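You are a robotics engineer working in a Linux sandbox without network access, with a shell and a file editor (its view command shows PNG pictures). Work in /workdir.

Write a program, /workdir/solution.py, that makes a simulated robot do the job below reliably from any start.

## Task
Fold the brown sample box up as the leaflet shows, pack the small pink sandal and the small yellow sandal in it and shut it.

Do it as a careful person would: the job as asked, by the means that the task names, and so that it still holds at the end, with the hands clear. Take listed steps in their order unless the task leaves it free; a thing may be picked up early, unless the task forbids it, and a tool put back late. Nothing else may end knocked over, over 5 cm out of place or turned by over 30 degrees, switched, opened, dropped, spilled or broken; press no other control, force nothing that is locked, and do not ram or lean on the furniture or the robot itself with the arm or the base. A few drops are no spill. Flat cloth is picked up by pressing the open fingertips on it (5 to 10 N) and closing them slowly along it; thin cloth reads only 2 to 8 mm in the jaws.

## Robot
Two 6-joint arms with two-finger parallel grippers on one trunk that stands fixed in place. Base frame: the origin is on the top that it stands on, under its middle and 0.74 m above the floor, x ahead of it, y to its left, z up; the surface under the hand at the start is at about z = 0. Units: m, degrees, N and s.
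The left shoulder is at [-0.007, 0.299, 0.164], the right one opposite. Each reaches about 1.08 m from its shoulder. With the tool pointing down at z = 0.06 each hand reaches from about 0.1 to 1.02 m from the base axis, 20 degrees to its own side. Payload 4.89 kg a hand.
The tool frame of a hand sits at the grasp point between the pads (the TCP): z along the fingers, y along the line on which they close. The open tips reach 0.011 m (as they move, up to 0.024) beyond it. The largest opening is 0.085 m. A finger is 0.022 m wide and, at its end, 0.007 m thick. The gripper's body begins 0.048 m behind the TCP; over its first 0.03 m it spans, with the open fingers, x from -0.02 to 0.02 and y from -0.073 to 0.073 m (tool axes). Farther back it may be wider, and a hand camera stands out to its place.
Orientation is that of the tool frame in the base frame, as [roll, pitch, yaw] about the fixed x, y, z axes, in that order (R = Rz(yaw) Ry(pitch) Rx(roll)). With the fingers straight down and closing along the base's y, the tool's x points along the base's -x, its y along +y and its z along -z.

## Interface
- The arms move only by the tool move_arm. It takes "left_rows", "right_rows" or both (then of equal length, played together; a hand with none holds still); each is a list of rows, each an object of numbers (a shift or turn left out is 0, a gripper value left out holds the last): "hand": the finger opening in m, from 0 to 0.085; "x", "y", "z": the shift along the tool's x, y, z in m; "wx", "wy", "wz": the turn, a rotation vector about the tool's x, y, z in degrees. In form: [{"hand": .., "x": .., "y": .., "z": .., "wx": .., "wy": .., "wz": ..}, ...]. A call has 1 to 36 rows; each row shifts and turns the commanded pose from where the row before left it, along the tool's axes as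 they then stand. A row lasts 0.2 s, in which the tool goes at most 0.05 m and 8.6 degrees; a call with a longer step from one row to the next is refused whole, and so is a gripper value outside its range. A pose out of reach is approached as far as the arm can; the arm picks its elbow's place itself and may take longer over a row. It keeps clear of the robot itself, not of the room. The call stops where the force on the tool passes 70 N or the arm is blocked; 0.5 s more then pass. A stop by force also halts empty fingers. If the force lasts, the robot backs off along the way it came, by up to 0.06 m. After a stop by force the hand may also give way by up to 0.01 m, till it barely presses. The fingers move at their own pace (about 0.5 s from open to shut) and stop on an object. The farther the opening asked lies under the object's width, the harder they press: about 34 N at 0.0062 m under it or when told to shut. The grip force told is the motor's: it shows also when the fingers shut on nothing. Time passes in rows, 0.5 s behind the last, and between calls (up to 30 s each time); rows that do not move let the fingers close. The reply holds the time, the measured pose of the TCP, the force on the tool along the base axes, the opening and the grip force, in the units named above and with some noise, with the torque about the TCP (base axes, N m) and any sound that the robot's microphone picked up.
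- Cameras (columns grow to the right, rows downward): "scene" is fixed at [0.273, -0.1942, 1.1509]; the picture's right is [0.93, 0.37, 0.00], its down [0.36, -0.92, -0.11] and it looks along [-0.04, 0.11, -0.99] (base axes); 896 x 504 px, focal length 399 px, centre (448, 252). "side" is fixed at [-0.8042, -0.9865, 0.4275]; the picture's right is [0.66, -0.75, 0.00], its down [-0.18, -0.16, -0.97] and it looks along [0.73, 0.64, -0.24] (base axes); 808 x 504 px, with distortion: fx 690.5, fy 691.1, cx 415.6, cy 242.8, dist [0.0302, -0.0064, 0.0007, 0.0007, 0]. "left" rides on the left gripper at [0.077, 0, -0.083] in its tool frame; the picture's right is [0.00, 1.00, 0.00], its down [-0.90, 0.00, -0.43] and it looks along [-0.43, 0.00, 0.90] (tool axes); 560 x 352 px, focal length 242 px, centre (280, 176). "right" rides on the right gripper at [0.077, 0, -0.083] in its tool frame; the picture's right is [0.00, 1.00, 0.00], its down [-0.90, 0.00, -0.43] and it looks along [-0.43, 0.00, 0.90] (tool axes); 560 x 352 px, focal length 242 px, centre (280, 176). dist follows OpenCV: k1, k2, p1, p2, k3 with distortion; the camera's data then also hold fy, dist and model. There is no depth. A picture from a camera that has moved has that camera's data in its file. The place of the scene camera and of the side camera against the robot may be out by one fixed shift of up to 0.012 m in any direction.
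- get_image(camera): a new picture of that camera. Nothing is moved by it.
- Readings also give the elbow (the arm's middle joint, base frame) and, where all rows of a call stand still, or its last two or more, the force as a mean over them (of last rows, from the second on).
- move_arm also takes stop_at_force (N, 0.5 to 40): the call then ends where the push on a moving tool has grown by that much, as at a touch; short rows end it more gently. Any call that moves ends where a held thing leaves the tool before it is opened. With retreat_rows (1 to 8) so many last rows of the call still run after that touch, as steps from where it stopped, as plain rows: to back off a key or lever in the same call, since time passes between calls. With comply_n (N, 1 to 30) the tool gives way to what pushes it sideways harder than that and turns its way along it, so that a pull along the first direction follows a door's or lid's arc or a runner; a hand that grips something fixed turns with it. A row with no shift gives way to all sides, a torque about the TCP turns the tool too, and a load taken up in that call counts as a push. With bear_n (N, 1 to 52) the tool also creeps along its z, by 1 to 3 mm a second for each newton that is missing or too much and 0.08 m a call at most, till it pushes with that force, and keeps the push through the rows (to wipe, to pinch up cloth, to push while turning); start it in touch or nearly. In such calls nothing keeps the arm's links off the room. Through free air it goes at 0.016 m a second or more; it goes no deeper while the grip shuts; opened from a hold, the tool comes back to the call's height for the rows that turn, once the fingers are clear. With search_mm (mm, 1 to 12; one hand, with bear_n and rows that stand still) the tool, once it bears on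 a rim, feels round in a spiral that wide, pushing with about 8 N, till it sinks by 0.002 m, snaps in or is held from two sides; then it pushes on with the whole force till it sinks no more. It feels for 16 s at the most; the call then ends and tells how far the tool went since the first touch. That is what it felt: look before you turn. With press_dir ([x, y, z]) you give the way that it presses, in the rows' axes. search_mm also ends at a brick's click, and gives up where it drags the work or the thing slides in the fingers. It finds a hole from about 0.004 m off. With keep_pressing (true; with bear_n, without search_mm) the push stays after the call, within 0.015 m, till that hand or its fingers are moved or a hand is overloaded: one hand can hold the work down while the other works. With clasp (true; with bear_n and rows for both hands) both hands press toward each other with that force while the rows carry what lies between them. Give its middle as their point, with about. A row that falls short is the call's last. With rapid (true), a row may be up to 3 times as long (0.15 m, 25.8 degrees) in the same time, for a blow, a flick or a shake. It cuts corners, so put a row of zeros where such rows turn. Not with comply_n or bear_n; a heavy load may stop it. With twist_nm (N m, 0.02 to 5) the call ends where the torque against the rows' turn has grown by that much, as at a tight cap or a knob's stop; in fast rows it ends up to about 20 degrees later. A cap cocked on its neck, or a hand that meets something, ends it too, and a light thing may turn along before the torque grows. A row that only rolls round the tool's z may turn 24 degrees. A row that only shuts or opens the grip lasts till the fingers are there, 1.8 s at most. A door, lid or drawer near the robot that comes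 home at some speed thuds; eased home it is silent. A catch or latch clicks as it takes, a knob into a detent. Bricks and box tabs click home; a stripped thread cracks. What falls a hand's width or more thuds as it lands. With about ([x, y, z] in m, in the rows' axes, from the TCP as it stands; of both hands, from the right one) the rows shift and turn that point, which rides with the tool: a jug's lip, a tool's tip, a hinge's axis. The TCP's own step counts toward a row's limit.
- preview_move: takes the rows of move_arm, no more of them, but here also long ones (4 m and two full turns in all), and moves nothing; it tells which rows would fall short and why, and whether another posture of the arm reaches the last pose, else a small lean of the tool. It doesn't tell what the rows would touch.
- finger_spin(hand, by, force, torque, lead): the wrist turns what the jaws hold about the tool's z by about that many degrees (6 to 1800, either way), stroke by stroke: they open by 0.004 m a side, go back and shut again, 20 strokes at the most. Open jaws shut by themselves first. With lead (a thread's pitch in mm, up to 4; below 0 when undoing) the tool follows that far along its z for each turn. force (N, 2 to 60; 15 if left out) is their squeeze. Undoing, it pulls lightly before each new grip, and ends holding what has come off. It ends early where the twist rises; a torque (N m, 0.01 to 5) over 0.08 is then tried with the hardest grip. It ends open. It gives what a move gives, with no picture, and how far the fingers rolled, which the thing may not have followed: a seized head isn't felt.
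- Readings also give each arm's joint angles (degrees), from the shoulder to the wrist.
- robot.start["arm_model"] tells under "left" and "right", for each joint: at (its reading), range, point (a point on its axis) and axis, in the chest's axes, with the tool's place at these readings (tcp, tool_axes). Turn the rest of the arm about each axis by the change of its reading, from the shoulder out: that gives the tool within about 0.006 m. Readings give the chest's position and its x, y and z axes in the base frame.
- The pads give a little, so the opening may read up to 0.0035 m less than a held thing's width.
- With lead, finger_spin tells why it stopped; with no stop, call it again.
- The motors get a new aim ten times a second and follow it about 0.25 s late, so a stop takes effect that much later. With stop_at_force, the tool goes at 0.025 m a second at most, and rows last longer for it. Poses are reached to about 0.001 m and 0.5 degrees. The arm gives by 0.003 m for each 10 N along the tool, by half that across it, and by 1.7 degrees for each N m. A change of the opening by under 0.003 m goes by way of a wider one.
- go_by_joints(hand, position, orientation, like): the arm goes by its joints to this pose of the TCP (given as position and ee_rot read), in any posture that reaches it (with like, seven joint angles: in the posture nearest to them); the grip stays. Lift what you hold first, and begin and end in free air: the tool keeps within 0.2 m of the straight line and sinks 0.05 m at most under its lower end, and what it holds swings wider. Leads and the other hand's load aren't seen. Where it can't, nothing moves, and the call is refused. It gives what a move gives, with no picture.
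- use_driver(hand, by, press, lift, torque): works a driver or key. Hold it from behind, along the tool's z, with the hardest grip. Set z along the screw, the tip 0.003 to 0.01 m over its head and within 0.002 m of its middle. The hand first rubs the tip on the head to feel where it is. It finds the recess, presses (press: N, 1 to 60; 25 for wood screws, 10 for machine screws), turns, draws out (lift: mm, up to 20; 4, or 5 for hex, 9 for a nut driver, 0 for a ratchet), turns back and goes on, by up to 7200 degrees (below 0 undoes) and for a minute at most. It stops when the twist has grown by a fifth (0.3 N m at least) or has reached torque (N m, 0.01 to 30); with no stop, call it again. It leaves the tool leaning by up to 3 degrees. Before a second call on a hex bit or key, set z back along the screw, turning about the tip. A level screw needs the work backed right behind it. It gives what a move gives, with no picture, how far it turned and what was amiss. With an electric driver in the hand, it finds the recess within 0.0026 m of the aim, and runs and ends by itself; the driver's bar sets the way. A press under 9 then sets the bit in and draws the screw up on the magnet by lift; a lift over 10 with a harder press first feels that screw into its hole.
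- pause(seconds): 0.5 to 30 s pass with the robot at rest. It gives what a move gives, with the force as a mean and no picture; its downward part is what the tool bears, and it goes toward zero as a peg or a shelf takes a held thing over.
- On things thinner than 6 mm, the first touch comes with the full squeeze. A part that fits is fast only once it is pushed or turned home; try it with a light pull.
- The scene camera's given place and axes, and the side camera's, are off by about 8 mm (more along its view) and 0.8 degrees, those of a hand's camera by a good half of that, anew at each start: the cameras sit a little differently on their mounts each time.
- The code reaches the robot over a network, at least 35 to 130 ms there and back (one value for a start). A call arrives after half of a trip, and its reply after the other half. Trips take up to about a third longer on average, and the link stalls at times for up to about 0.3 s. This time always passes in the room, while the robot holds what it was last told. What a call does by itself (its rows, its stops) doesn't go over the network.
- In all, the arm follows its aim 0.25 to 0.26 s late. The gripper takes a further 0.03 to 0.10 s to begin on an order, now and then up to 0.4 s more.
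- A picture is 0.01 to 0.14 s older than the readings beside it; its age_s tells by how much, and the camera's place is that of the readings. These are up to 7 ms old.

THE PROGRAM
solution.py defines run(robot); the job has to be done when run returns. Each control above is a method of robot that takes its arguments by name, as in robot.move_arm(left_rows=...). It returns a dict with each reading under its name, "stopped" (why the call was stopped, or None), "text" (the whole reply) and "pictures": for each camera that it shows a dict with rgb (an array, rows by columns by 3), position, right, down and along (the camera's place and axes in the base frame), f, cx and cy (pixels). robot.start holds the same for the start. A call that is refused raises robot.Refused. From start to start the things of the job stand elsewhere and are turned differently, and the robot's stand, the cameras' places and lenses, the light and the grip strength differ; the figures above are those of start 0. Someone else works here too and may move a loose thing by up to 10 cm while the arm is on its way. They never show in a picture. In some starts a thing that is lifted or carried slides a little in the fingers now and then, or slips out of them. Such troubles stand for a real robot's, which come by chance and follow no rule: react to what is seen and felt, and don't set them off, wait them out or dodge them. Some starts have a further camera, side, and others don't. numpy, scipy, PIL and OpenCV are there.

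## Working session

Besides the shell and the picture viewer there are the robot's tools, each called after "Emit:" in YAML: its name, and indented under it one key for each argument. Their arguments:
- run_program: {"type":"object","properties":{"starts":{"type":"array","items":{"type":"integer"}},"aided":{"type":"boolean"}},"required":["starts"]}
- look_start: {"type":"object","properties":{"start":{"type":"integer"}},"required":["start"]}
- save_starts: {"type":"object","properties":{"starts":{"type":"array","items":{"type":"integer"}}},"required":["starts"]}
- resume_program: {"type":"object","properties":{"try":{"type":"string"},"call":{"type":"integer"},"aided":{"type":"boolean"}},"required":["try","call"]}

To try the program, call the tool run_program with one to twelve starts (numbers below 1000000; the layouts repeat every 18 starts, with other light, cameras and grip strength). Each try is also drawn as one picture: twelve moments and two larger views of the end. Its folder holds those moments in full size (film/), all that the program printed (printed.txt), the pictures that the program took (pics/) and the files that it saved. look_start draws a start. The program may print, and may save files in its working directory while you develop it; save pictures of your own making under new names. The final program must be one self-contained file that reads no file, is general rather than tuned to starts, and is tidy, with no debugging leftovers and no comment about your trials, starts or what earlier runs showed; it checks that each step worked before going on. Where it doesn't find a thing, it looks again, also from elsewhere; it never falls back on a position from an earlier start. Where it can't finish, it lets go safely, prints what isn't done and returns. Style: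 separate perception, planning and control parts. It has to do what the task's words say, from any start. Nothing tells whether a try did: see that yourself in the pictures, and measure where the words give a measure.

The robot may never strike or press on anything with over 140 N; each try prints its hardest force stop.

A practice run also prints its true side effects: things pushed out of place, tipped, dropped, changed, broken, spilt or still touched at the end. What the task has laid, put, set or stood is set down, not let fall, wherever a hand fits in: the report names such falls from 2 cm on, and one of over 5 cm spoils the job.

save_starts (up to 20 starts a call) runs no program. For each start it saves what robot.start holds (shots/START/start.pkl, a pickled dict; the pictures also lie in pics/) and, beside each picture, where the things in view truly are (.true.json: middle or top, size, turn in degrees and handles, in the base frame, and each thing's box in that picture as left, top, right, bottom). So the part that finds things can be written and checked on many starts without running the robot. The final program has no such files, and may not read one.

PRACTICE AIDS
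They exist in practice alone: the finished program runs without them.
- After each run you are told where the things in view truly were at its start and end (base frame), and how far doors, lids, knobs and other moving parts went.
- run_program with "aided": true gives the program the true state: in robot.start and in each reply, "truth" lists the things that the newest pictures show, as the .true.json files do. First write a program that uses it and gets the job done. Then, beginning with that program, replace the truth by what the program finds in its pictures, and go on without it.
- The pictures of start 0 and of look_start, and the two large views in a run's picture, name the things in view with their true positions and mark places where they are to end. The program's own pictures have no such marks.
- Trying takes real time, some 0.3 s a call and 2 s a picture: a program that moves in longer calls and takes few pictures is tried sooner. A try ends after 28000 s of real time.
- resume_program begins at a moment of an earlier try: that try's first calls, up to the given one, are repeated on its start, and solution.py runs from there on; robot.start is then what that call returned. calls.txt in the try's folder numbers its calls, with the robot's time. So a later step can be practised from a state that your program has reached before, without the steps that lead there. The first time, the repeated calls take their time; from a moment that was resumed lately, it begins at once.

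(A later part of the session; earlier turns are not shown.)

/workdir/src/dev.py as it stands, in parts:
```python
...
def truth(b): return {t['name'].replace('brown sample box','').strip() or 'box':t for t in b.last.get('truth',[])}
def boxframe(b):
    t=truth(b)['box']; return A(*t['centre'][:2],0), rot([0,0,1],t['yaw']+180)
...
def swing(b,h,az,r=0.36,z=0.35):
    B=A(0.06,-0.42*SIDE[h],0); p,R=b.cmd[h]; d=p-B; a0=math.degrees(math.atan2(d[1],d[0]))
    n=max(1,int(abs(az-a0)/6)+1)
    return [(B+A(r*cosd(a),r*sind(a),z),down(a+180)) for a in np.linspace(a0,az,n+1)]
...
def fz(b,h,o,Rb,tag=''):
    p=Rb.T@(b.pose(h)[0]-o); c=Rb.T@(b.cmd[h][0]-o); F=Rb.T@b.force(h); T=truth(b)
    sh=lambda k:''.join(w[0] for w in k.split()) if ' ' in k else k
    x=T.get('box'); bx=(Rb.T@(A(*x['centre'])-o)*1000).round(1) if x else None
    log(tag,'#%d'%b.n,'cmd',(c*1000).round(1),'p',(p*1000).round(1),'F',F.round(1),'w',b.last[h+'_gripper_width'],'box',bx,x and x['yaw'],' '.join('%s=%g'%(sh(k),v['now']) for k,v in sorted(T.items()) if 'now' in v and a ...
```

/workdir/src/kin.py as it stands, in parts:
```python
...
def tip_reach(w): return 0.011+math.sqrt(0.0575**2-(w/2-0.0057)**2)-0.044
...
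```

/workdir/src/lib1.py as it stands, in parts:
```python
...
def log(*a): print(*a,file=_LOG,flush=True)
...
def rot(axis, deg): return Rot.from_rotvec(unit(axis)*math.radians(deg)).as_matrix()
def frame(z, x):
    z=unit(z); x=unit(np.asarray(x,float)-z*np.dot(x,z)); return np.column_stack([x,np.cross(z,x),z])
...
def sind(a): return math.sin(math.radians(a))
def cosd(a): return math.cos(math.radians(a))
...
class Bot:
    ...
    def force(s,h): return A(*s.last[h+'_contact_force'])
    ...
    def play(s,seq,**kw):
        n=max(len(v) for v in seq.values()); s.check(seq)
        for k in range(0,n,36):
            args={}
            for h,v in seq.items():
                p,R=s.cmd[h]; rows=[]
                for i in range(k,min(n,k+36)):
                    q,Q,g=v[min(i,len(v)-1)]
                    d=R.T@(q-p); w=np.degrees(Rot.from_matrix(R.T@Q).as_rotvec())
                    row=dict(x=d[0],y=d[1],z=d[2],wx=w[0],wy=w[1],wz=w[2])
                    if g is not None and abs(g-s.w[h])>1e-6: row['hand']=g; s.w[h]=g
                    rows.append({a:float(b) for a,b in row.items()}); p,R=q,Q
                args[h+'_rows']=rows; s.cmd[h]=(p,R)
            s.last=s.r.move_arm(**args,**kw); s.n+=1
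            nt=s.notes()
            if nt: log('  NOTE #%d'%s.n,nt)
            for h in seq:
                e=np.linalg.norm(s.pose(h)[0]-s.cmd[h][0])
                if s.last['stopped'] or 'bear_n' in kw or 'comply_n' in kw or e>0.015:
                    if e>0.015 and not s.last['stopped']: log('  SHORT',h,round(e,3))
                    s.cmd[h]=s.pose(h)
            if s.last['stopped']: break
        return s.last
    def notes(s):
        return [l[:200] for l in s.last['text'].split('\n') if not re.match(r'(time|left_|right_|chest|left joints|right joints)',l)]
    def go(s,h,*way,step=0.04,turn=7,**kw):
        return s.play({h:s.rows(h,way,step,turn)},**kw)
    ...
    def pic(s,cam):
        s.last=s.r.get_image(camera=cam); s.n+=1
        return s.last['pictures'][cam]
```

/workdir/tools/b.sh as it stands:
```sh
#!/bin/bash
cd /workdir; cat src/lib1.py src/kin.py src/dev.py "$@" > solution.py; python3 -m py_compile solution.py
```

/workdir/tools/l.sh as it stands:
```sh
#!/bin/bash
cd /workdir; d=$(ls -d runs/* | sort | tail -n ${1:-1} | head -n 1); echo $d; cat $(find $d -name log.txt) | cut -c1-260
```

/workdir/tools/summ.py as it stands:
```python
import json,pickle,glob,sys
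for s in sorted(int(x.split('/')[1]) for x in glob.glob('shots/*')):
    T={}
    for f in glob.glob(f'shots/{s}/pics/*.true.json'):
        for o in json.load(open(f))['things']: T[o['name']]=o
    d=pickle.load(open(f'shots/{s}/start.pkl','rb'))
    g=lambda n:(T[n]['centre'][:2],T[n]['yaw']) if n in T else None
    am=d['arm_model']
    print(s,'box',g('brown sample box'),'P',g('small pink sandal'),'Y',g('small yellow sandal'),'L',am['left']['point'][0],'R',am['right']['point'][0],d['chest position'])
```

View /workdir/start0/pics/000_scene.png

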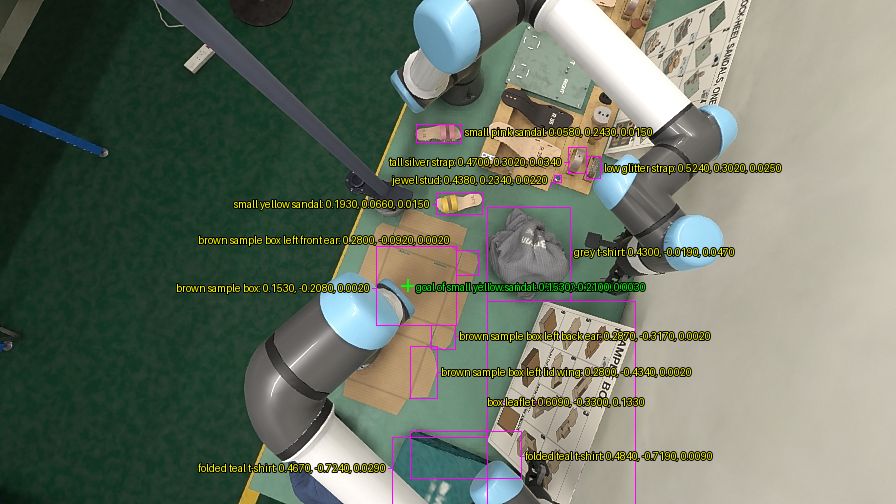

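```bash
cd /workdir; ls src v | head -100; cat src/e12.py 2>/dev/null | head -80; ls -t src | head -5; python3 tools/summ.py | head -40
```

```text
src:
dev.py
e1.py
kin.py
lib0.py
lib1.py

v:
a.jpg
b.jpg
sc0.jpg
sc1.jpg
sc2.jpg
e1.py
dev.py
lib1.py
kin.py
lib0.py
0 box ([0.153, -0.208], -178.0) P ([0.058, 0.243], 25.0) Y ([0.193, 0.066], -149.0) L [0.06, 0.42, 0.0] R [0.06, -0.42, 0.0] [-0.0002, 0.0001, 0.164]
1 box ([0.108, -0.205], 173.0) P ([0.107, 0.219], 37.0) Y ([0.143, 0.078], -32.0) L [0.06, 0.42, 0.0] R [0.06, -0.42, 0.0] [-0.0002, -0.0, 0.1641]
2 box ([0.231, -0.219], -142.0) P ([0.132, 0.197], 99.0) Y ([0.154, 0.043], -4.0) L [0.06, 0.42, 0.0] R [0.06, -0.42, 0.0] [-0.0, -0.0002, 0.164]
3 box ([0.137, -0.218], 159.0) P ([0.102, 0.17], -8.0) Y ([0.138, 0.055], -23.0) L [0.06, 0.42, 0.0] R [0.06, -0.42, 0.0] [0.0002, -0.0, 0.164]
4 box ([0.184, -0.26], 173.0) P ([0.038, 0.195], 5.0) Y ([0.106, 0.099], -174.0) L [0.06, 0.42, 0.0] R [0.06, -0.42, 0.0] [-0.0001, 0.0001, 0.1639]
5 box ([0.233, -0.234], 167.0) P ([0.068, 0.202], -75.0) Y ([0.203, 0.069], -21.0) L [0.06, 0.42, 0.0] R [0.06, -0.42, 0.0] [0.0, -0.0001, 0.1642]
6 box ([0.142, -0.188], -92.0) P ([0.073, 0.209], -63.0) Y ([0.262, 0.076], -1.0) L [0.06, 0.42, 0.0] R [0.06, -0.42, 0.0] [-0.0002, -0.0001, 0.1642]
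7 box ([0.176, -0.203], -170.0) P ([0.091, 0.222], -2.0) Y ([0.113, 0.09], -78.0) L [0.06, 0.42, 0.0] R [0.06, -0.42, 0.0] [-0.0001, 0.0001, 0.1639]
8 box ([0.115, -0.206], -178.0) P ([0.103, 0.128], -9.0) Y ([0.133, 0.05], 0.0) L [0.06, 0.42, 0.0] R [0.06, -0.42, 0.0] [-0.0001, -0.0, 0.164]
9 box ([0.098, -0.214], -147.0) P ([0.143, 0.131], 178.0) Y ([0.21, 0.025], -12.0) L [0.06, 0.42, 0.0] R [0.06, -0.42, 0.0] [-0.0001, 0.0, 0.1639]
10 box ([0.09, -0.188], -179.0) P ([0.02, 0.171], -126.0) Y ([0.133, 0.05], 0.0) L [0.06, 0.42, 0.0] R [0.06, -0.42, 0.0] [-0.0, 0.0, 0.164]
11 box ([0.179, -0.223], -166.0) P ([0.042, 0.202], -178.0) Y ([0.196, 0.082], 2.0) L [0.06, 0.42, 0.0] R [0.06, -0.42, 0.0] [-0.0001, -0.0001, 0.164]
12 box ([0.148, -0.155], -176.0) P ([0.216, 0.194], 172.0) Y ([0.211, 0.113], 2.0) L [0.06, 0.42, 0.0] R [0.06, -0.42, 0.0] [0.0001, -0.0002, 0.164]
13 box ([0.231, -0.195], -179.0) P ([0.104, 0.17], -73.0) Y ([0.133, 0.05], 0.0) L [0.06, 0.42, 0.0] R [0.06, -0.42, 0.0] [-0.0001, 0.0002, 0.1639]
14 box ([0.117, -0.242], -162.0) P ([0.053, 0.178], 76.0) Y ([0.184, 0.043], -8.0) L [0.06, 0.42, 0.0] R [0.06, -0.42, 0.0] [-0.0001, 0.0, 0.1641]
15 box ([0.144, -0.241], -178.0) P ([0.056, 0.183], -45.0) Y ([0.132, 0.032], 17.0) L [0.06, 0.42, 0.0] R [0.06, -0.42, 0.0] [-0.0, 0.0001, 0.164]
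16 box ([0.077, -0.189], 169.0) P ([0.054, 0.188], -176.0) Y ([0.171, 0.072], -11.0) L [0.06, 0.42, 0.0] R [0.06, -0.42, 0.0] [-0.0003, -0.0001, 0.164]
17 box ([0.21, -0.27], 178.0) P ([0.059, 0.162], 145.0) Y ([0.156, 0.005], 15.0) L [0.06, 0.42, 0.0] R [0.06, -0.42, 0.0] [-0.0001, 0.0001, 0.1641]
```

View /workdir/start0/pics/000_side.png

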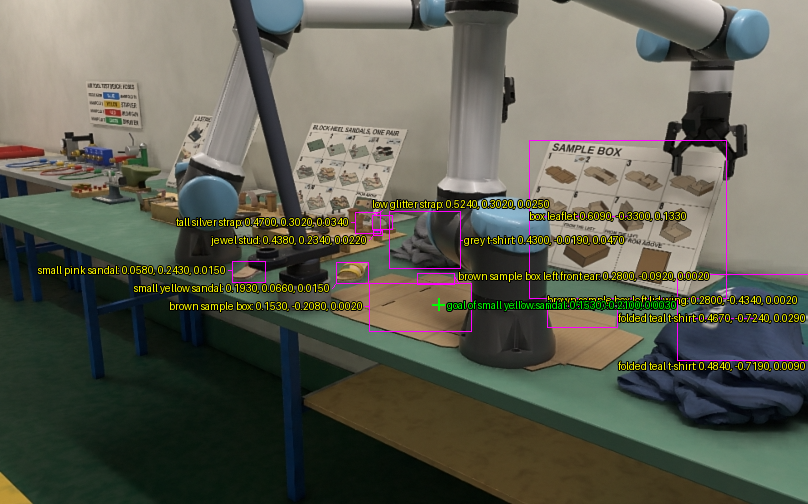

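```bash
cd /workdir; cat src/e1.py; python3 - <<'E'
import re
s=open('src/lib1.py').read()
s=s.replace("""                if s.last['stopped'] or 'bear_n' in kw or 'comply_n' in kw or e>0.015:
                    if e>0.015 and not s.last['stopped']: log('  SHORT',h,round(e,3))""","""                short=e>0.006+np.linalg.norm(s.force(h))*0.0005
                if s.last['stopped'] or 'bear_n' in kw or 'comply_n' in kw or short:
                    if short and not s.last['stopped']: log('  SHORT',h,round(e,3))""")
s=s.replace("right joints)',l)]","right joints)',l) and 'stops so far' not in l]")
open('src/lib1.py','w').write(s)
E
cat runs/015_start2/calls.txt | tail -5; cat runs/015_start2/printed.txt | tail -20; cat shots/2/pics/000_scene.true.json | head -c 1500
```

```text
def run(robot):
    b=Bot(robot); b.pic('side'); o,Rb=boxframe(b); u,v,Z=Rb.T
    P=lambda a,c,z:o+a*u+c*v+z*Z
    h='left'; vv=0.0; H=[(None,None)]*3
    R=b.cmd[h][1]; R=frame(-Z,R[:,0])
    b.go(h,(b.cmd[h][0]+Z*0.06,R)); fz(b,h,o,Rb,'up')
    def at(a,r): return P(0.1015+r*cosd(a),vv,0.003+r*sind(a)+0.0242),R,0.0
    for rep in range(3):
        a0=truth(b)['left side']['now']
        p=at(a0,0.058)[0]
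        b.go(h,(p+Z*0.03,R,0.0),(p+Z*0.004,R)); b.go(h,(p-Z*0.006,R),*H); fz(b,h,o,Rb,'press')
        for a1 in (90,120,150,170,180):
            if a1<=a0: continue
            b.go(h,*[(at(a,0.058)[0]-Z*(0.006 if a<110 else 0.002),R) for a in np.linspace(a0,a1,6)[1:]],*H); fz(b,h,o,Rb,a1); a0=a1
        if rep==2: b.last=robot.pause(seconds=30); fz(b,h,o,Rb,'held')
        b.go(h,(at(170,0.045)[0]+Z*0.005,R),*[at(a,0.062) for a in (150,130,110)],(P(0.1,vv,0.12),R),*H); fz(b,h,o,Rb,'free')
    b.last=robot.pause(seconds=30); fz(b,h,o,Rb,'later')
    b.pic('side')
78 138.2 s move_arm
79 168.8 s pause
80 170.9 s move_arm
81 201.4 s pause
82 201.5 s get_image
{"time_s": 0.0, "things": [{"name": "brown sample box", "centre": [0.231, -0.219, 0.002], "size": [0.203, 0.173, 0.003], "yaw": -142.0, "tilt": 0, "foot_top_z": [0.0, 0.003], "box": [432, 215, 503, 276]}, {"name": "small pink sandal", "centre": [0.132, 0.197, 0.015], "size": [0.136, 0.053, 0.03], "yaw": 99.0, "tilt": 0, "foot_top_z": [0.0, 0.03], "box": [373, 351, 408, 396]}, {"name": "brown sample box inside", "top": [0.232, -0.221, 0.003], "size": [0.176, 0.136], "yaw": -142.0}, {"name": "small yellow sandal", "centre": [0.154, 0.043, 0.015], "size": [0.136, 0.053, 0.03], "yaw": -4.0, "tilt": 0, "foot_top_z": [0.0, 0.03], "box": [407, 304, 444, 347]}, {"name": "grey t-shirt", "centre": [0.43, -0.019, 0.047], "corners": [[0.31, -0.011, 0.013], [0.485, -0.132, 0.001], [0.541, 0.015, 0.002], [0.35, 0.108, 0.018]], "top_z": 0.145, "box": [336, 203, 408, 294]}, {"name": "box leaflet", "centre": [0.614, -0.329, 0.133], "size": [0.42, 0.193, 0.265], "yaw": -86.0, "tilt": 0, "foot_top_z": [0.0, 0.265], "box": [324, 34, 469, 208]}, {"name": "brown sample box lid flap", "centre": [0.434, -0.482, 0.002], "handles": [[0.445, -0.496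, 0.002]], "moves": "turns", "axis": [-0.79, -0.61, 0.0], "pivot": [0.419, -0.463, 0.002], "now": 0.0, "shut_open": [90.0, 0.0], "box": [450, 143, 506, 160]}, {"name": "folded teal t-shirt", "centre": [0.467, -0.724, 0.029], "size": [0.286, 0.372, 0.02], "yaw": -89.0, "tilt": 0, "foot_top_z": [0.02, 0.039], "box": [462, 54, 529, 145]}, {"name": "brown sample 
```

```bash
cd /workdir; cat > src/e1.py <<'E'
def run(robot):
    b=Bot(robot); b.go('right',*swing(b,'right',-145)); b.pic('scene'); o,Rb=boxframe(b); u,v,Z=Rb.T
    P=lambda a,c,z:o+a*u+c*v+z*Z
    h='left'; H=[(None,None)]*3
    R=frame(-Z,v); w=0.06; z=0.003+tip_reach(w)
    b.go(h,(P(0,0,0.3),R,w),(P(0,0,z+0.01),R)); b.go(h,(P(0,0,z-0.005),R),*H); fz(b,h,o,Rb,'press')
    for d in (0.005,0.01,0.02,0.03):
        b.go(h,(P(d,0,z-0.005),R),step=0.005); fz(b,h,o,Rb,'drag')
    for a in (5,10,20):
        b.go(h,(P(0.03,0,z-0.005),rot(Z,a)@R),turn=4); fz(b,h,o,Rb,'turn')
    b.go(h,(P(0.0,-0.03,z-0.005),R),*H,step=0.01,turn=4); fz(b,h,o,Rb,'back')
    b.go(h,(P(0.0,-0.03,0.1),R)); b.pic('left')
    o,Rb=boxframe(b); u,v,Z=Rb.T
    for press,sq in ((0.008,0.003),(0.012,0.004)):
        a=0.015; L=0.0585; w0=a+L+0.005; ui=0.1015-a
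        def pose(phi,w,dz):
            y=cosd(phi)*u+sind(phi)*Z; zt=-cosd(phi)*Z+sind(phi)*u
            Q=frame(zt,v); return P(ui,0,0.003)+y*w/2-zt*tip_reach(w)-dz*Z,Q
        p,Q=pose(-2,w0,-0.01); b.go(h,(p+Z*0.08+u*0.0025*0,Q,w0),(p,Q)); 
        b.go(h,(pose(-2,w0,0.002)[0]-u*0.0025,Q),*H); fz(b,h,o,Rb,'touch')
        w=a+L-sq
        b.go(h,(*pose(-2,a+L,0.002),a+L+0.001),*H); b.go(h,(*pose(0,a+L,press),a+L+0.001),*H); fz(b,h,o,Rb,'press')
        b.go(h,(None,None,w),*H); fz(b,h,o,Rb,'squeeze')
        for phi in (4,8,12,16,20,24,28,32):
            b.go(h,pose(phi,a+L-0.001,press),turn=2); fz(b,h,o,Rb,phi)
            if phi==20: b.pic('left')
            if b.last['stopped']: break
        b.go(h,(None,None,0.085),*H); b.go(h,(b.cmd[h][0]+Z*0.1,None)); b.pic('left'); fz(b,h,o,Rb,'free')
        if truth(b)['left side']['now']>3: break
        o,Rb=boxframe(b); u,v,Z=Rb.T
E
tools/b.sh src/e1.py
```

```text
(no output)
```

Emit:
run_program:
  starts: [7]
  aided: true

```text
start 7: the program crashed; ended at 36 s after 23 calls; force stops 0; side effects: none; picture: runs/016_start7/film.png
truly, at the start (base frame, m): brown sample box middle [0.176, -0.203, 0.002], turned -170.0 degrees; small pink sandal middle [0.091, 0.222, 0.015], turned -2.0 degrees; brown sample box inside top [0.176, -0.204, 0.003], turned -170.0 degrees; small yellow sandal middle [0.113, 0.09, 0.015], turned -78.0 degrees; box leaflet middle [0.627, -0.299, 0.133], turned -92.0 degrees; grey t-shirt middle [0.43, -0.019, 0.047]; jewel stud middle [0.438, 0.234, 0.022], turned 0.0 degrees; low glitter strap middle [0.524, 0.302, 0.025], turned 0.0 degrees; tall silver strap middle [0.47, 0.302, 0.034], turned 0.0 degrees; padded heel pin middle [0.498, 0.386, 0.033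], turned 0.0 degrees; bent shank middle [0.257, 0.212, 0.035], turned 0.0 degrees; right footbed middle [0.311, 0.294, 0.033], turned 0.0 degrees; brown sample box left lid wing middle [0.334, -0.408, 0.002], turned to 0.0 degrees (shut 90.0, open 0.0)
truly, at the end (base frame, m): brown sample box middle [0.186, -0.224, 0.002], turned -173.0 degrees; small pink sandal middle [0.091, 0.222, 0.015], turned -2.0 degrees; brown sample box inside top [0.187, -0.226, 0.003], turned -173.0 degrees; small yellow sandal middle [0.113, 0.09, 0.015], turned -78.0 degrees; brown sample box left side middle [0.316, -0.208, 0.002], turned to 1.3 degrees (shut 90.0, open 0.0); brown sample box left back ear middle [0.33, -0.32, 0.002], turned to 0.1 degrees (shut 90.0, open 0.0); brown sample box left front ear middle [0.302, -0.096, 0.002], turned to 0.0 degrees (shut 90.0, open 0.0); brown sample box back wall middle [0.201, -0.339, 0.002], turned to -0.0 degrees (shut 90.0, open 0.0); brown sample box front wall middle [0.172, -0.11, 0.002], turned to 0.0 degrees (shut 90.0, open 0.0); brown sample box wall top middle [0.168, -0.077, 0.002], turned to -0.0 degrees (shut 90.0, open 0.0); grey t-shirt middle [0.43, -0.019, 0.047]; brown sample box inner wall middle [0.164, -0.046, 0.002], turned to -0.0 degrees (shut 90.0, open 0.0); brown sample box left lid wing middle [0.334, -0.438, 0.002], turned to 0.0 degrees (shut 90.0, open 0.0); brown sample box right side middle [0.057, -0.241, 0.002], turned to 0.0 degrees (shut 90.0, open 0.0); brown sample box lid middle [0.215, -0.449, 0.002], turned to 0.0 degrees (shut 90.0, open 0.0); brown sample box right back ear middle [0.071, -0.352, 0.002], turned to 0.1 degrees (shut 90.0, open 0.0)
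truly, parts that move: brown sample box left lid wing turns from 90 (shut) to 0 (open) degrees: 0 at the start, 0 to 0 on the way, 0 at the end; brown sample box front wall turns from 90 (shut) to 0 (open) degrees: -0 at the start, -0 to -0 on the way, 0 at the end; brown sample box back wall turns from 90 (shut) to 0 (open) degrees: -0 at the start, -0 to -0 on the way, -0 at the end; brown sample box right side turns from 90 (shut) to 0 (open) degrees: 0 at the start, 0 to 0.1 on the way, 0 at the end; brown sample box left side turns from 90 (shut) to 0 (open) degrees: 0 at the start, 0 to 1.3 on the way, 1.3 at the end; brown sample box wall top turns from 90 (shut) to 0 (open) degrees: -0 at the start, -0 to -0 on the way, -0 at the end; brown sample box right front ear turns from 90 (shut) to 0 (open) degrees: -0 at the start, -0 to -0 on the way, 0 at the end; brown sample box right back ear turns from 90 (shut) to 0 (open) degrees: 0 at the start, 0 to 0.1 on the way, 0.1 at the end
Traceback (most recent call last):
  File "solution.py", line 194, in run
    b.go(h,(None,None,0.085),*H); b.go(h,(b.cmd[h][0]+Z*0.1,None)); b.pic('left'); fz(b,h,o,Rb,'free')
                                                                                   ~~^^^^^^^^^^^^^^^^^
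  File "solution.py", line 163, in fz
    p=Rb.T@(b.pose(h)[0]-o); c=Rb.T@(b.cmd[h][0]-o); F=Rb.T@b.force(h); T=truth(b)
            ~~~~~~^^^
  File "solution.py", line 22, in pose
    def pose(s,h): return A(*s.last[h+'_position']), rpy(s.last[h+'_ee_rot'])
                             ~~~~~~^^^^^^^^^^^^^^^
KeyError: 'left_position'
```

```bash
cd /workdir; tools/l.sh
```

```text
runs/016_start7
press #4 cmd [ 0.   0.  17.1] p [-0.8  1.  21.2] F [0.6 3.5 9.3] w 0.061 box [0. 0. 2.] -170.0 
drag #5 cmd [ 5.  -0.  17.1] p [ 2.7  0.4 21. ] F [-3.   1.5  9.6] w 0.0626 box [ 1.  -0.2  2. ] -170.0 
drag #6 cmd [10.  -0.  17.1] p [ 8.4  0.  21.1] F [-3.3  1.7  9.6] w 0.0614 box [ 4.9 -0.9  2. ] -170.0 
drag #7 cmd [20.  -0.  17.1] p [18.7 -0.3 21.3] F [-4.5  1.8 10.8] w 0.0614 box [12.  -1.1  2. ] -171.0 
drag #8 cmd [30.   0.  17.1] p [28.9 -0.5 21.1] F [-2.9  1.3 10.2] w 0.0614 box [17.9 -2.1  2. ] -171.0 
turn #9 cmd [30.   0.  17.1] p [29.6 -0.4 21.4] F [-1.3 -0.2  9. ] w 0.0611 box [17.9 -2.1  2. ] -171.0 
turn #10 cmd [30.   0.  17.1] p [30.1 -0.4 21.4] F [-1.   2.4 11.6] w 0.0611 box [17.9 -2.1  2. ] -171.0 
turn #11 cmd [30.   0.  17.1] p [30.7 -2.5 21.3] F [ 0.8 -0.6 10.4] w 0.061 box [17.9 -2.1  2. ] -171.0 
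back #12 cmd [  0.  -30.   17.1] p [  0.9 -30.9  21.1] F [3.3 2.8 9.3] w 0.0617 box [  6.2 -22.4   2. ] -173.0 
  NOTE #13 ['stopped in row 3 (left hand): the held thing left the tool; the commanded pose is now the measured one']
touch #16 cmd [123.7  -0.   13.3] p [125.1  -0.3  14.6] F [0.3 0.9 3.4] w 0.0791 box [0. 0. 2.] -173.0 
press #18 cmd [123.3   0.   10.4] p [123.   -0.6  15.2] F [-3.6  0.4 10.1] w 0.0779 box [ 1.  -0.1  2. ] -173.0 
squeeze #19 cmd [123.3   0.   10.4] p [123.5  -0.5  17. ] F [-2.3  1.1 14.5] w 0.0735 box [ 1.  -0.1  2. ] -173.0 ls=0.9
  NOTE #20 ['stopped in row 2 (left hand): the held thing left the tool; the commanded pose is now the measured one']
4 #20 cmd [120.3  -0.6  19.7] p [120.3  -0.6  19.7] F [0.1 0.2 0.3] w 0.0789 box [ 0.9 -1.1  2. ] -173.0 ls=1.3
```

```bash
cd /workdir; mkdir -p old; mv src/* old/; cat > src/a_base.py <<'E'
import math
import re

import cv2
import numpy as np
from scipy import ndimage, optimize
from scipy.spatial.transform import Rotation

# ----------------------------------------------------------------------------------------------
# Geometry
# ----------------------------------------------------------------------------------------------

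UP = np.array([0.0, 0.0, 1.0])
HANDS = ("left", "right")
OTHER = {"left": "right", "right": "left"}


def vec(*parts):
    return np.array(parts, float)


def unit(v):
    v = np.asarray(v, float)
    return v / math.sqrt(v @ v)


def cross(a, b):
    return vec(a[1] * b[2] - a[2] * b[1], a[2] * b[0] - a[0] * b[2], a[0] * b[1] - a[1] * b[0])


def sind(angle):
    return math.sin(math.radians(angle))


def cosd(angle):
    return math.cos(math.radians(angle))


def wrap(angle):
    return (angle + 180.0) % 360.0 - 180.0


def heading(angle):
    return vec(cosd(angle), sind(angle), 0.0)


def azimuth(v):
    return math.degrees(math.atan2(v[1], v[0]))


def turn(axis, angle):
    x, y, z = unit(axis)
    k = np.array([[0, -z, y], [z, 0, -x], [-y, x, 0]])
    return np.eye(3) + sind(angle) * k + (1 - cosd(angle)) * (k @ k)


def frame(z, x):
    """Tool axes with the fingers along z and the camera side as near to x as can be."""
    z = unit(z)
    x = unit(x - z * (x @ z))
    return np.column_stack([x, cross(z, x), z])


def pointing_down(yaw, lean=0.0, toward=0.0):
    """Fingers down, camera side at azimuth yaw, the wrist leaning toward another azimuth."""
    return turn(heading(toward + 90), lean) @ frame(-UP, heading(yaw))


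def steps(first, last, size):
    return np.linspace(first, last, max(1, math.ceil(abs(last - first) / size - 1e-9)) + 1)[1:]

E
cat > src/b_kin.py <<'E'

# ----------------------------------------------------------------------------------------------
# Planning: arm kinematics and clearances
# ----------------------------------------------------------------------------------------------

MIRROR = {"right": vec(1, 1, 1), "left": vec(1, -1, 1)}
SHOULDER = vec(0.06, -0.42, 0.164)
JOINT_RANGE = np.array([[-170, 170], [-95, 112], [2, 164], [-66, 273], [-170, 170], [-175, 175]], float)
UPPER_ARM, FOREARM, WRIST_OFFSET, WRIST_LINK, TOOL_LENGTH = 0.425, 0.392, 0.134, 0.1, 0.242
ARM_RADII = vec(0.06, 0.06, 0.05, 0.055, 0.038, 0.04, 0.04, 0.04)
HAND_RADII = vec(0.042, 0.024, *[0.006, 0.006, 0.014, 0.011, 0.018] * 2)
RADII = np.concatenate([ARM_RADII, HAND_RADII])
POLE = (np.array([[0, 0, 0], [0.03, 0, 0.085], [-0.01, 0, 0.09]]),
        np.array([[0, 0, 0.04], [-0.1, 0, 0.085], [-0.16, 0, 1.0]]), vec(0.05, 0.035, 0.02))


def tip_reach(opening):
    """How far the fingertips stand out beyond the grasp point."""
    return math.sqrt(0.0575 ** 2 - (opening / 2 - 0.0057) ** 2) - 0.033


def inverse_kinematics(hand, position, axes):
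    m = MIRROR[hand]
    z, x = axes[:, 2] * m, axes[:, 0] * m
    wrist = position * m - TOOL_LENGTH * z - SHOULDER
    radius = math.hypot(wrist[0], wrist[1])
    if radius < WRIST_OFFSET + 0.001:
        return None
    pan = math.atan2(wrist[1], wrist[0]) - math.asin(WRIST_OFFSET / radius)
    ahead, aside = vec(math.cos(pan), math.sin(pan), 0), vec(-math.sin(pan), math.cos(pan), 0)
    link = cross(z, aside)
    if link @ link < 0.04:
        return None
    link = unit(link)
    root = wrist - WRIST_LINK * link
    r, h = root @ ahead, root[2]
    c = (r * r + h * h - UPPER_ARM ** 2 - FOREARM ** 2) / (2 * UPPER_ARM * FOREARM)
    if abs(c) > 1:
        return None
    elbow = math.acos(c)
    lift = math.atan2(r, h) - math.atan2(FOREARM * math.sin(elbow), UPPER_ARM + FOREARM * c)
    q = np.degrees([pan, lift, elbow, lift + elbow - math.atan2(-link[2], link @ ahead),
                    math.acos(z @ aside), math.atan2(cross(-link, x) @ z, -link @ x)])
    q[3] = (q[3] + 66) % 360 - 66
    return q


def forward_kinematics(hand, q):
    """The tool's place and axes, and the two ends of each arm link."""
    m = MIRROR[hand]
    ahead, aside = heading(q[0]), heading(q[0] + 90)
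    upper = sind(q[1]) * ahead + cosd(q[1]) * UP
    fore = sind(q[1] + q[2]) * ahead + cosd(q[1] + q[2]) * UP
    link = cosd(q[1] + q[2] - q[3]) * ahead - sind(q[1] + q[2] - q[3]) * UP
    z = cosd(q[4]) * aside + sind(q[4]) * cross(aside, link)
    x = -cosd(q[5]) * link - sind(q[5]) * cross(z, link)
    hub = SHOULDER + 0.138 * aside
    elbow = SHOULDER + 0.007 * aside + UPPER_ARM * upper
    first = elbow + FOREARM * fore
    second = first + (WRIST_OFFSET - 0.007) * aside
    wrist = second + WRIST_LINK * link
    links = np.array([(SHOULDER - 0.1 * UP, SHOULDER + 0.02 * UP), (hub - 0.1 * aside, hub + 0.02 * aside),
                      (hub, hub + 0.4 * upper), (elbow + 0.02 * aside, elbow + 0.14 * aside),
                      (elbow + 0.01 * fore, first), (first - 0.02 * aside, first + 0.12 * aside),
                      (second - 0.01 * link, second + 0.11 * link), (wrist - 0.02 * z, wrist + 0.06 * z)])
    return (wrist + TOOL_LENGTH * z) * m, np.column_stack([x * m, cross(z * m, x * m), z * m]), links * m


def hand_links(opening):
    t, half = tip_reach(opening), opening / 2
    links = [((0, 0, -0.15), (0, 0, -0.10)), ((0.08, -0.008, -0.09), (0.08, 0.008, -0.09))]
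    for s in (1, -1):
        links += [((x, s * (half + 0.004), t - 0.005), (x, s * (half + 0.008), t - 0.04)) for x in (-0.006, 0.006)]
        links += [((0, s * (half + 0.012), t - 0.045), (0, s * (half + 0.02), t - 0.052)),
                  ((0, s * (half + 0.022), t - 0.052), (0, s * (0.052 + opening * 0.12), -0.065 - opening / 4)),
                  ((0, s * (half + 0.008), t - 0.05), (0, s * 0.013, -0.077))]
    return np.array(links)


def capsule_gap(first, second):
    """The least distance between two sets of capsules, each as (starts, ends, radii)."""
    a, b = first[0][:, None], second[0][None]
    u, v, w = first[1][:, None] - a, second[1][None] - b, a - b
    uu, uv, vv = (u * u).sum(-1) + 1e-12, (u * v).sum(-1), (v * v).sum(-1) + 1e-12
    uw, vw = (u * w).sum(-1), (v * w).sum(-1)
    s = np.clip((uv * vw - vv * uw) / np.maximum(uu * vv - uv * uv, 1e-14), 0, 1)
    t = np.clip((uv * s + vw) / vv, 0, 1)
    s = np.clip((uv * t - uw) / uu, 0, 1)
    apart = np.sqrt(((w + s[..., None] * u - t[..., None] * v) ** 2).sum(-1))
    return float((apart - first[2][:, None] - second[2][None]).min())


class Posture:
    """One arm at given joint angles, as capsules."""

    def __init__(self, hand, q, opening):
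        self.hand, self.q, self.opening = hand, q, opening
        self.position, self.axes, links = forward_kinematics(hand, q)
        self.links = np.concatenate([links, self.position + hand_links(opening) @ self.axes.T])

    @classmethod
    def at(cls, hand, position, axes, opening):
        q = inverse_kinematics(hand, position, axes)
        return None if q is None else cls(hand, q, opening)

    def part(self, first=0, last=None):
        return self.links[first:last, 0], self.links[first:last, 1], RADII[first:last]

    def own_margin(self):
        """What is to spare toward the joint limits, the arm itself, the pole and the table."""
        joints = np.minimum(self.q - JOINT_RANGE[:, 0], JOINT_RANGE[:, 1] - self.q).min()
        table = (self.links[4:10, :, 2].min(1) - RADII[4:10]).min()
        return min((joints - 3) * 0.003, table - 0.01, capsule_gap(self.part(1), POLE),
                   capsule_gap(self.part(5), self.part(0, 3)) - 0.045,
                   capsule_gap(self.part(8), self.part(4, 5)) - 0.045)

    def margin_to(self, other):
        return capsule_gap(self.part(), other.part()) - 0.025

E
cat > tools/t_kin.py <<'E'
exec(open('/workdir/src/a_base.py').read()+open('/workdir/src/b_kin.py').read())
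import time
rng=np.random.default_rng(0)
for h in HANDS:
    for k in range(3):
        p=vec(0.3,0,0.1)+rng.normal(size=3)*0.05; R=pointing_down(rng.uniform(-180,180),30,rng.uniform(0,360))
        q=inverse_kinematics(h,p,R); P=Posture(h,q,0.03); print(q.round(1),np.abs(P.position-p).max(),np.abs(P.axes-R).max(),P.own_margin())
t=time.time()
for k in range(1000): P=Posture.at(h,p,R,0.0)
print(time.time()-t); t=time.time()
for k in range(1000): P.own_margin()
print(time.time()-t); t=time.time()
for k in range(1000): P.margin_to(P)
print(time.time()-t)
E
python3 tools/t_kin.py; python3 - <<'E'
import json,glob
for s in range(18):
    T={}
    for f in glob.glob(f'/workdir/shots/{s}/pics/*.true.json'):
        for t in json.load(open(f))['things']: T[t['name']+str(t.get('centre',[0,0,0])[2] if 'teal' in t['name'] else '')]=t
    o=[]
    for k,t in T.items():
        if 'leaflet' in k and 'box' in k: o.append(('leaf',t['centre'][:2],t['yaw']))
        if 'grey t' in k: o.append(('grey',[c[:2] for c in t['corners']]))
    print(s,o)
E
```

```text
[48.8 21.6 94.  86.9 99.1 57.1] 5.551115123125783e-17 2.706168622523819e-16 0.05078185401236775
[  33.3   12.4  103.8   86.5   85.1 -132.3] 8.326672684688674e-17 2.220446049250313e-16 0.06632943042243263
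[ 56.7  29.8 110.  116.1 109.   72.8] 2.2638141361497333e-16 5.551115123125783e-16 0.010621980293890465
[ 60.9  10.2 127.4 138.4 120.  -47.1] 1.249000902703301e-16 6.106226635438361e-16 0.005015454513422217
[ 52.6  18.  132.5 180.   95.5 178.2] 1.6653345369377348e-16 4.996003610813204e-16 -0.0185724334579659
[ 34.9  10.5 148.5 187.7  80.5 150.5] 1.6653345369377348e-16 3.3306690738754696e-16 0.03737830033073411
0.08192229270935059
0.12639379501342773
0.08006405830383301
0 [('leaf', [0.609, -0.33], -93.0), ('grey', [[0.31, -0.011], [0.485, -0.132], [0.541, 0.015], [0.35, 0.108]])]
1 [('grey', [[0.31, 0.039], [0.485, -0.082], [0.541, 0.065], [0.35, 0.158]]), ('leaf', [0.63, -0.261], -90.0)]
2 [('grey', [[0.31, -0.011], [0.485, -0.132], [0.541, 0.015], [0.35, 0.108]]), ('leaf', [0.614, -0.329], -86.0)]
3 [('grey', [[0.31, -0.011], [0.485, -0.132], [0.541, 0.015], [0.35, 0.108]]), ('leaf', [0.645, -0.304], -92.0)]
4 [('grey', [[0.31, -0.011], [0.485, -0.132], [0.541, 0.015], [0.35, 0.108]]), ('leaf', [0.626, -0.286], -88.0)]
5 [('grey', [[0.31, -0.019], [0.485, -0.132], [0.541, 0.015], [0.35, 0.108]]), ('leaf', [0.607, -0.296], -91.0)]
6 [('leaf', [0.627, -0.326], -95.0), ('grey', [[0.31, -0.011], [0.485, -0.132], [0.541, 0.015], [0.35, 0.108]])]
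7 [('leaf', [0.627, -0.299], -92.0), ('grey', [[0.31, -0.011], [0.485, -0.132], [0.541, 0.015], [0.35, 0.108]])]
8 [('grey', [[0.31, -0.011], [0.485, -0.132], [0.541, 0.015], [0.35, 0.108]]), ('leaf', [0.627, -0.323], -89.0)]
9 [('grey', [[0.31, -0.011], [0.485, -0.132], [0.541, 0.015], [0.35, 0.108]]), ('leaf', [0.61, -0.319], -93.0)]
10 [('grey', [[0.31, -0.011], [0.485, -0.132], [0.541, 0.015], [0.35, 0.108]]), ('leaf', [0.645, -0.289], -91.0)]
11 [('grey', [[0.31, -0.011], [0.485, -0.132], [0.541, 0.015], [0.35, 0.108]]), ('leaf', [0.596, -0.331], -88.0)]
12 [('leaf', [0.638, -0.274], -90.0), ('grey', [[0.31, 0.039], [0.485, -0.082], [0.541, 0.065], [0.35, 0.158]])]
13 [('leaf', [0.627, -0.297], -85.0), ('grey', [[0.31, -0.011], [0.485, -0.132], [0.541, 0.015], [0.35, 0.108]])]
14 [('grey', [[0.31, -0.011], [0.485, -0.132], [0.541, 0.014], [0.35, 0.108]]), ('leaf', [0.638, -0.316], -91.0)]
15 [('grey', [[0.31, -0.011], [0.485, -0.132], [0.541, 0.015], [0.35, 0.108]]), ('leaf', [0.614, -0.333], -89.0)]
16 [('grey', [[0.31, -0.011], [0.485, -0.132], [0.541, 0.014], [0.35, 0.108]]), ('leaf', [0.621, -0.329], -89.0)]
17 [('grey', [[0.31, -0.011], [0.485, -0.132], [0.541, 0.014], [0.35, 0.108]])]
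```

```bash
cd /workdir; cat > tools/srch.py <<'E'
exec(open('/workdir/src/a_base.py').read()+open('/workdir/src/b_kin.py').read())
import itertools,sys
SHIRT=(np.array([[0.43,-0.02,0.01],[0.13,-0.72,-0.04],[0.34,-0.62,-0.03]]),np.array([[0.43,0.03,0.01],[0.13,-0.72,-0.04],[0.6,-0.62,-0.03]]),vec(0.115,0.15,0.11))
def room(P):
    e=P.links[4:]; r=RADII[4:,None]
    d=np.maximum((0.49+0.7*e[:,:,2]-e[:,:,0])/1.22,e[:,:,2]-0.27); d=np.maximum(d,np.maximum(-0.55-e[:,:,1],e[:,:,1]+0.05))
    return min(float((d-r).min()),capsule_gap(P.part(4),SHIRT))
def margin(P): return -1 if P is None else min(P.own_margin(),room(P))
class Box:
    def __init__(s,x,y,az): s.o=vec(x,y,0); s.u=heading(az); s.v=heading(az+90); s.az=az
    def P(s,a,b,z=0): return s.o+a*s.u+b*s.v+z*UP
def outline(parts):
    pts=[]
    def rect(u0,u1,v0,v1):
        for t in np.linspace(0,1,7): pts.extend([(u0+(u1-u0)*t,v0),(u0+(u1-u0)*t,v1),(u0,v0+(v1-v0)*t),(u1,v0+(v1-v0)*t)])
    rect(-.1,.1,-.087,.087)
    if 'L' in parts: rect(.1,.16,-.135,.135)
    if 'R' in parts: rect(-.16,-.1,-.135,.135)
    if 'F' in parts: rect(-.1,.1,.087,.207)
    if 'B' in parts: rect(-.096,.096,-.356,-.087); rect(-.142,.142,-.3,-.18)
    return np.array(pts)
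def foot(B,parts):
    q=outline(parts); p=B.o[:2]+q[:,:1]*B.u[:2]+q[:,1:]*B.v[:2]
    n=lambda c:np.linalg.norm(p-c,axis=1).min()
    return dict(shirt=n((0.43,-0.015))-0.12,pole=n((0,0))-0.055,leaf=0.485-p[p[:,1]>-0.55,0].max(),teal=np.maximum(0.28-p[:,0],p[:,1]+0.525).min(),blue=n((0.125,-0.69))-0.13,
      sandal=-0.02-p[(p[:,0]>0.03)&(p[:,0]<0.33),1].max(),base=n((0.06,-0.42))-0.076)
def lifters(h,B,c,out,L,ss,leans=(0,15,-15,30,-30),yaws=(90,-90)):
    al=cross(UP,out); res=[]
    for s,lean,yaw in itertools.product(ss,leans,yaws):
        R=turn(out,lean)@pointing_down(azimuth(out)+yaw)
        Ps=[Posture.at(h,c+s*al+out*r+UP*z-0.024*R[:,2],R,0) for r,z in ((L+0.015,0),(L*0.45,L*0.85))]
        m=min(margin(P) for P in Ps)
        if m>0: res.append((m,s,lean,yaw,Ps))
    return res
def holders(h,tip):
    res=[]
    for lean in (0,20,35):
        for az in (range(0,360,45) if lean else [0]):
            for yaw in range(0,360,60):
                R=pointing_down(yaw,lean,az); P=Posture.at(h,tip-0.024*R[:,2],R,0); m=margin(P)
                if m>0: res.append((m,lean,az,yaw,P))
    return res
def best_lift(B,c,out,L,ss,ds,hands=HANDS,**kw):
    best=(-1,); al=cross(UP,out)
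    for h in hands:
        Ls=lifters(h,B,c,out,L,ss,**kw)
        for s in ss:
            Lk=[l for l in Ls if l[1]==s]
            if not Lk: continue
            for d in ds:
                for Hd in holders(OTHER[h],c+s*al-out*d):
                    for l in Lk:
                        pen=abs(l[2])*3e-4+Hd[1]*1e-4
                        m=min(l[0],Hd[0],0.03)-pen
                        if m<=best[0]: continue
                        for P in l[4][::-1]:
                            m=min(m,P.margin_to(Hd[4])-pen)
                            if m<=best[0]: break
                        if m>best[0]: best=(round(m,3),h,'s',s,'lean',l[2],'yaw',l[3],'d',d,'hold',Hd[1:4])
    return best
E
cat > tools/s1.py <<'E'
exec(open('/workdir/tools/srch.py').read())
for az in (-45,-30,-15,0,15,30,45):
  for x in (0.14,0.18,0.22,0.26):
    for y in (-0.18,-0.22,-0.26):
        B=Box(x,y,az); f=foot(B,'RFB'); bad={k:round(float(v),3) for k,v in f.items() if v<0}
        if any(v<-0.012 for k,v in bad.items() if k not in('base','sandal')): continue
        b=best_lift(B,B.P(-0.1015,0),-B.u,0.0585,(-0.07,0,0.07),(0.06,0.11,0.16),hands=['left'])
        if b[0]>-0.01: print(az,x,y,b,bad,flush=True)
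E
time python3 tools/s1.py
```

```text
-45 0.14 -0.18 (-0.004, 'left', 's', -0.07, 'lean', 30, 'yaw', -90, 'd', 0.16, 'hold', (0, 0, 300)) {'shirt': -0.005, 'sandal': -0.057, 'base': -0.058}
-45 0.14 -0.26 (0.005, 'left', 's', 0, 'lean', 30, 'yaw', -90, 'd', 0.16, 'hold', (35, 45, 0)) {'base': -0.062}
-45 0.18 -0.22 (0.017, 'left', 's', -0.07, 'lean', 30, 'yaw', 90, 'd', 0.16, 'hold', (20, 315, 300)) {'shirt': -0.005, 'sandal': -0.017, 'base': -0.036}
-45 0.18 -0.26 (0.022, 'left', 's', 0, 'lean', 15, 'yaw', -90, 'd', 0.16, 'hold', (35, 45, 120)) {'base': -0.05}
-45 0.22 -0.26 (0.028, 'left', 's', -0.07, 'lean', 0, 'yaw', -90, 'd', 0.11, 'hold', (20, 0, 300)) {'shirt': -0.005, 'blue': -0.011, 'base': -0.03}
-30 0.14 -0.22 (-0.008, 'left', 's', 0, 'lean', 30, 'yaw', 90, 'd', 0.16, 'hold', (20, 90, 300)) {'sandal': -0.029, 'base': -0.039}
0 0.18 -0.18 (-0.005, 'left', 's', -0.07, 'lean', -15, 'yaw', -90, 'd', 0.11, 'hold', (20, 0, 300)) {'pole': -0.006, 'sandal': -0.047, 'base': -0.054}
0 0.22 -0.18 (0.001, 'left', 's', -0.07, 'lean', 15, 'yaw', 90, 'd', 0.16, 'hold', (0, 0, 300)) {'shirt': -0.01, 'teal': -0.011, 'sandal': -0.047, 'base': -0.058}
15 0.22 -0.18 (0.009, 'left', 's', -0.07, 'lean', 0, 'yaw', -90, 'd', 0.11, 'hold', (20, 0, 0)) {'teal': -0.001, 'sandal': -0.066, 'base': -0.001}
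real	0m5.032s
user	0m5.039s
sys	0m0.225s
```

```bash
cd /workdir; cat > tools/s1.py <<'E'
exec(open('/workdir/tools/srch.py').read())
for az in range(-120,121,15):
  for x in (0.10,0.14,0.18,0.22,0.26,0.30):
    for y in (-0.18,-0.22,-0.26,-0.30):
        B=Box(x,y,az); f=foot(B,'RFB'); bad={k:round(float(v),3) for k,v in f.items() if v<0}
        if any(v<-0.012 for k,v in bad.items() if k not in('base','sandal')): continue
        R=best_lift(B,B.P(-0.1015,0),-B.u,0.0585,(-0.07,0,0.07),(0.06,0.11,0.16))
        L=best_lift(B,B.P(0.1015,0),B.u,0.0585,(-0.07,0,0.07),(0.06,0.11,0.16))
        F=best_lift(B,B.P(0,0.151),B.v,0.056,(-0.07,0,0.07),(0.03,0.08,0.13,0.18))
        f=lambda b:'%s%3d'%(b[1][0],b[0]*1000) if b[0]>0 else '  - '
        if R[0]>0 or (L[0]>0 and F[0]>0): print(az,x,y,'R',f(R),'L',f(L),'F',f(F),bad,flush=True)
E
time python3 tools/s1.py
```

```text
-120 0.1 -0.3 R l 11 L   -  F l 23 {'base': -0.052}
-120 0.14 -0.3 R l 10 L   -  F l 22 {'pole': -0.006, 'base': -0.031}
-105 0.1 -0.26 R l 17 L   -  F r 26 {'base': -0.011}
-105 0.1 -0.3 R l  6 L   -  F l 25 {'base': -0.049}
-105 0.14 -0.26 R l 26 L   -  F r 28 {'base': -0.0}
-105 0.14 -0.3 R l 21 L   -  F r 26 {'base': -0.038}
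-105 0.18 -0.26 R l 22 L r  8 F l 28 {}
-105 0.18 -0.3 R l 26 L   -  F l 28 {'base': -0.029}
-105 0.22 -0.26 R l 26 L r 13 F r 28 {'pole': -0.003}
-105 0.22 -0.3 R l 26 L r 13 F r 26 {'base': -0.017}
-105 0.26 -0.26 R l 23 L r 21 F r 16 {'pole': -0.009, 'leaf': -0.001, 'base': -0.006}
-105 0.26 -0.3 R l 22 L r 16 F r 16 {'leaf': -0.001, 'base': -0.045}
-90 0.1 -0.22 R l 26 L l  7 F l 28 {}
-90 0.1 -0.26 R l 26 L   -  F r 28 {'base': -0.015}
-90 0.1 -0.3 R l  9 L   -  F l 26 {'base': -0.053}
-90 0.14 -0.22 R l 26 L l  9 F l 26 {}
-90 0.14 -0.26 R l 26 L r 14 F l 28 {'base': -0.016}
-90 0.14 -0.3 R l 26 L r 11 F l 22 {'base': -0.055}
-90 0.18 -0.22 R l 28 L r 20 F l 28 {'shirt': -0.007}
-90 0.18 -0.26 R l 28 L r 17 F l 28 {'base': -0.013}
-90 0.18 -0.3 R l 26 L r 17 F r 26 {'base': -0.049}
-90 0.22 -0.26 R l 26 L r 25 F l 28 {'shirt': -0.007, 'base': -0.049}
-90 0.22 -0.3 R l 28 L r 22 F l 28 {'base': -0.047}
-90 0.26 -0.3 R l 27 L r 20 F   -  {'base': -0.054}
-75 0.1 -0.22 R l 26 L l 11 F l 26 {}
-75 0.1 -0.26 R l 26 L l 13 F l 25 {'base': -0.031}
-75 0.1 -0.3 R l 15 L l 11 F l 26 {'base': -0.063}
-75 0.14 -0.18 R l 28 L r 21 F l 26 {'shirt': -0.003, 'pole': -0.005, 'sandal': -0.029}
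-75 0.14 -0.22 R l 28 L r 21 F r 23 {'base': -0.017}
-75 0.14 -0.26 R l 26 L r 18 F l 26 {'base': -0.036}
-75 0.14 -0.3 R r 24 L r 15 F r 23 {'base': -0.055}
-75 0.18 -0.26 R l 28 L r 23 F l 26 {'base': -0.047}
-75 0.18 -0.3 R l 28 L r 22 F r 26 {'base': -0.057}
-75 0.22 -0.3 R r 26 L r 24 F r 23 {'base': -0.055}
-75 0.26 -0.3 R l 28 L r 30 F l 18 {'leaf': -0.001, 'base': -0.044}
-60 0.1 -0.18 R l  4 L r 21 F l 24 {'pole': -0.009, 'sandal': -0.046, 'base': -0.024}
-60 0.1 -0.22 R r 13 L r 19 F l 24 {'sandal': -0.006, 'base': -0.029}
-60 0.1 -0.26 R r 14 L r 17 F l 28 {'base': -0.048}
-60 0.1 -0.3 R r 21 L l 13 F l 26 {'base': -0.062}
-60 0.14 -0.18 R l 24 L r 25 F   -  {'sandal': -0.046, 'base': -0.049}
-60 0.14 -0.22 R l 24 L r 25 F l 18 {'sandal': -0.006, 'base': -0.062}
-60 0.14 -0.26 R l 24 L r 21 F l 18 {'base': -0.058}
-60 0.14 -0.3 R r 26 L l 19 F l 16 {'base': -0.044}
-60 0.18 -0.22 R l 28 L r 25 F r 16 {'shirt': -0.007, 'sandal': -0.006, 'base': -0.051}
-60 0.18 -0.26 R l 28 L l 24 F r 20 {'base': -0.059}
-60 0.18 -0.3 R r 26 L r 24 F r 20 {'base': -0.06}
-60 0.22 -0.3 R l 28 L r 27 F l 23 {'base': -0.046}
-45 0.1 -0.22 R r 22 L r 24 F l 28 {'sandal': -0.017, 'base': -0.058}
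-45 0.1 -0.26 R r 18 L l 21 F l 26 {'base': -0.061}
-45 0.1 -0.3 R r 18 L l 19 F l 26 {'base': -0.049}
-45 0.14 -0.18 R r 20 L r 27 F l 28 {'shirt': -0.005, 'sandal': -0.057, 'base': -0.058}
-45 0.14 -0.22 R r 18 L r 25 F l 28 {'sandal': -0.017, 'base': -0.056}
-45 0.14 -0.26 R r 18 L l 24 F l 26 {'base': -0.062}
-45 0.14 -0.3 R l 23 L l 19 F l 21 {'blue': -0.007, 'base': -0.033}
-45 0.18 -0.22 R l 17 L r 30 F l 10 {'shirt': -0.005, 'sandal': -0.017, 'base': -0.036}
-45 0.18 -0.26 R l 22 L r 26 F l 10 {'base': -0.05}
-45 0.22 -0.26 R l 28 L r 28 F   -  {'shirt': -0.005, 'blue': -0.011, 'base': -0.03}
-30 0.14 -0.22 R r 21 L r 28 F l 26 {'sandal': -0.029, 'base': -0.039}
0 0.18 -0.18 R r 30 L r 28 F l 28 {'pole': -0.006, 'sandal': -0.047, 'base': -0.054}
0 0.22 -0.18 R r 30 L l 28 F l 28 {'shirt': -0.01, 'teal': -0.011, 'sandal': -0.047, 'base': -0.058}
15 0.22 -0.18 R r 25 L r 26 F l 30 {'teal': -0.001, 'sandal': -0.066, 'base': -0.001}
30 0.14 -0.22 R r 19 L l 25 F l 15 {'pole': -0.0, 'teal': -0.01, 'sandal': -0.029, 'base': -0.067}
30 0.22 -0.18 R r 15 L l  2 F l 30 {'leaf': -0.008, 'teal': -0.011, 'sandal': -0.069}
60 0.1 -0.26 R   -  L l 21 F r 25 {'teal': -0.008, 'base': -0.075}
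60 0.14 -0.26 R   -  L l 21 F r 19 {'leaf': -0.011, 'teal': -0.008, 'base': -0.055}
75 0.1 -0.22 R   -  L l 22 F r 28 {'base': -0.031}
75 0.1 -0.26 R   -  L l 17 F r 28 {'base': -0.07}
75 0.1 -0.3 R   -  L l  6 F r 24 {'base': -0.049}
90 0.1 -0.3 R   -  L l  9 F r 19 {'base': -0.055}
90 0.14 -0.3 R r 11 L l 26 F r 16 {'leaf': -0.011, 'base': -0.055}
real	2m21.621s
user	2m21.639s
sys	0m0.128s
```

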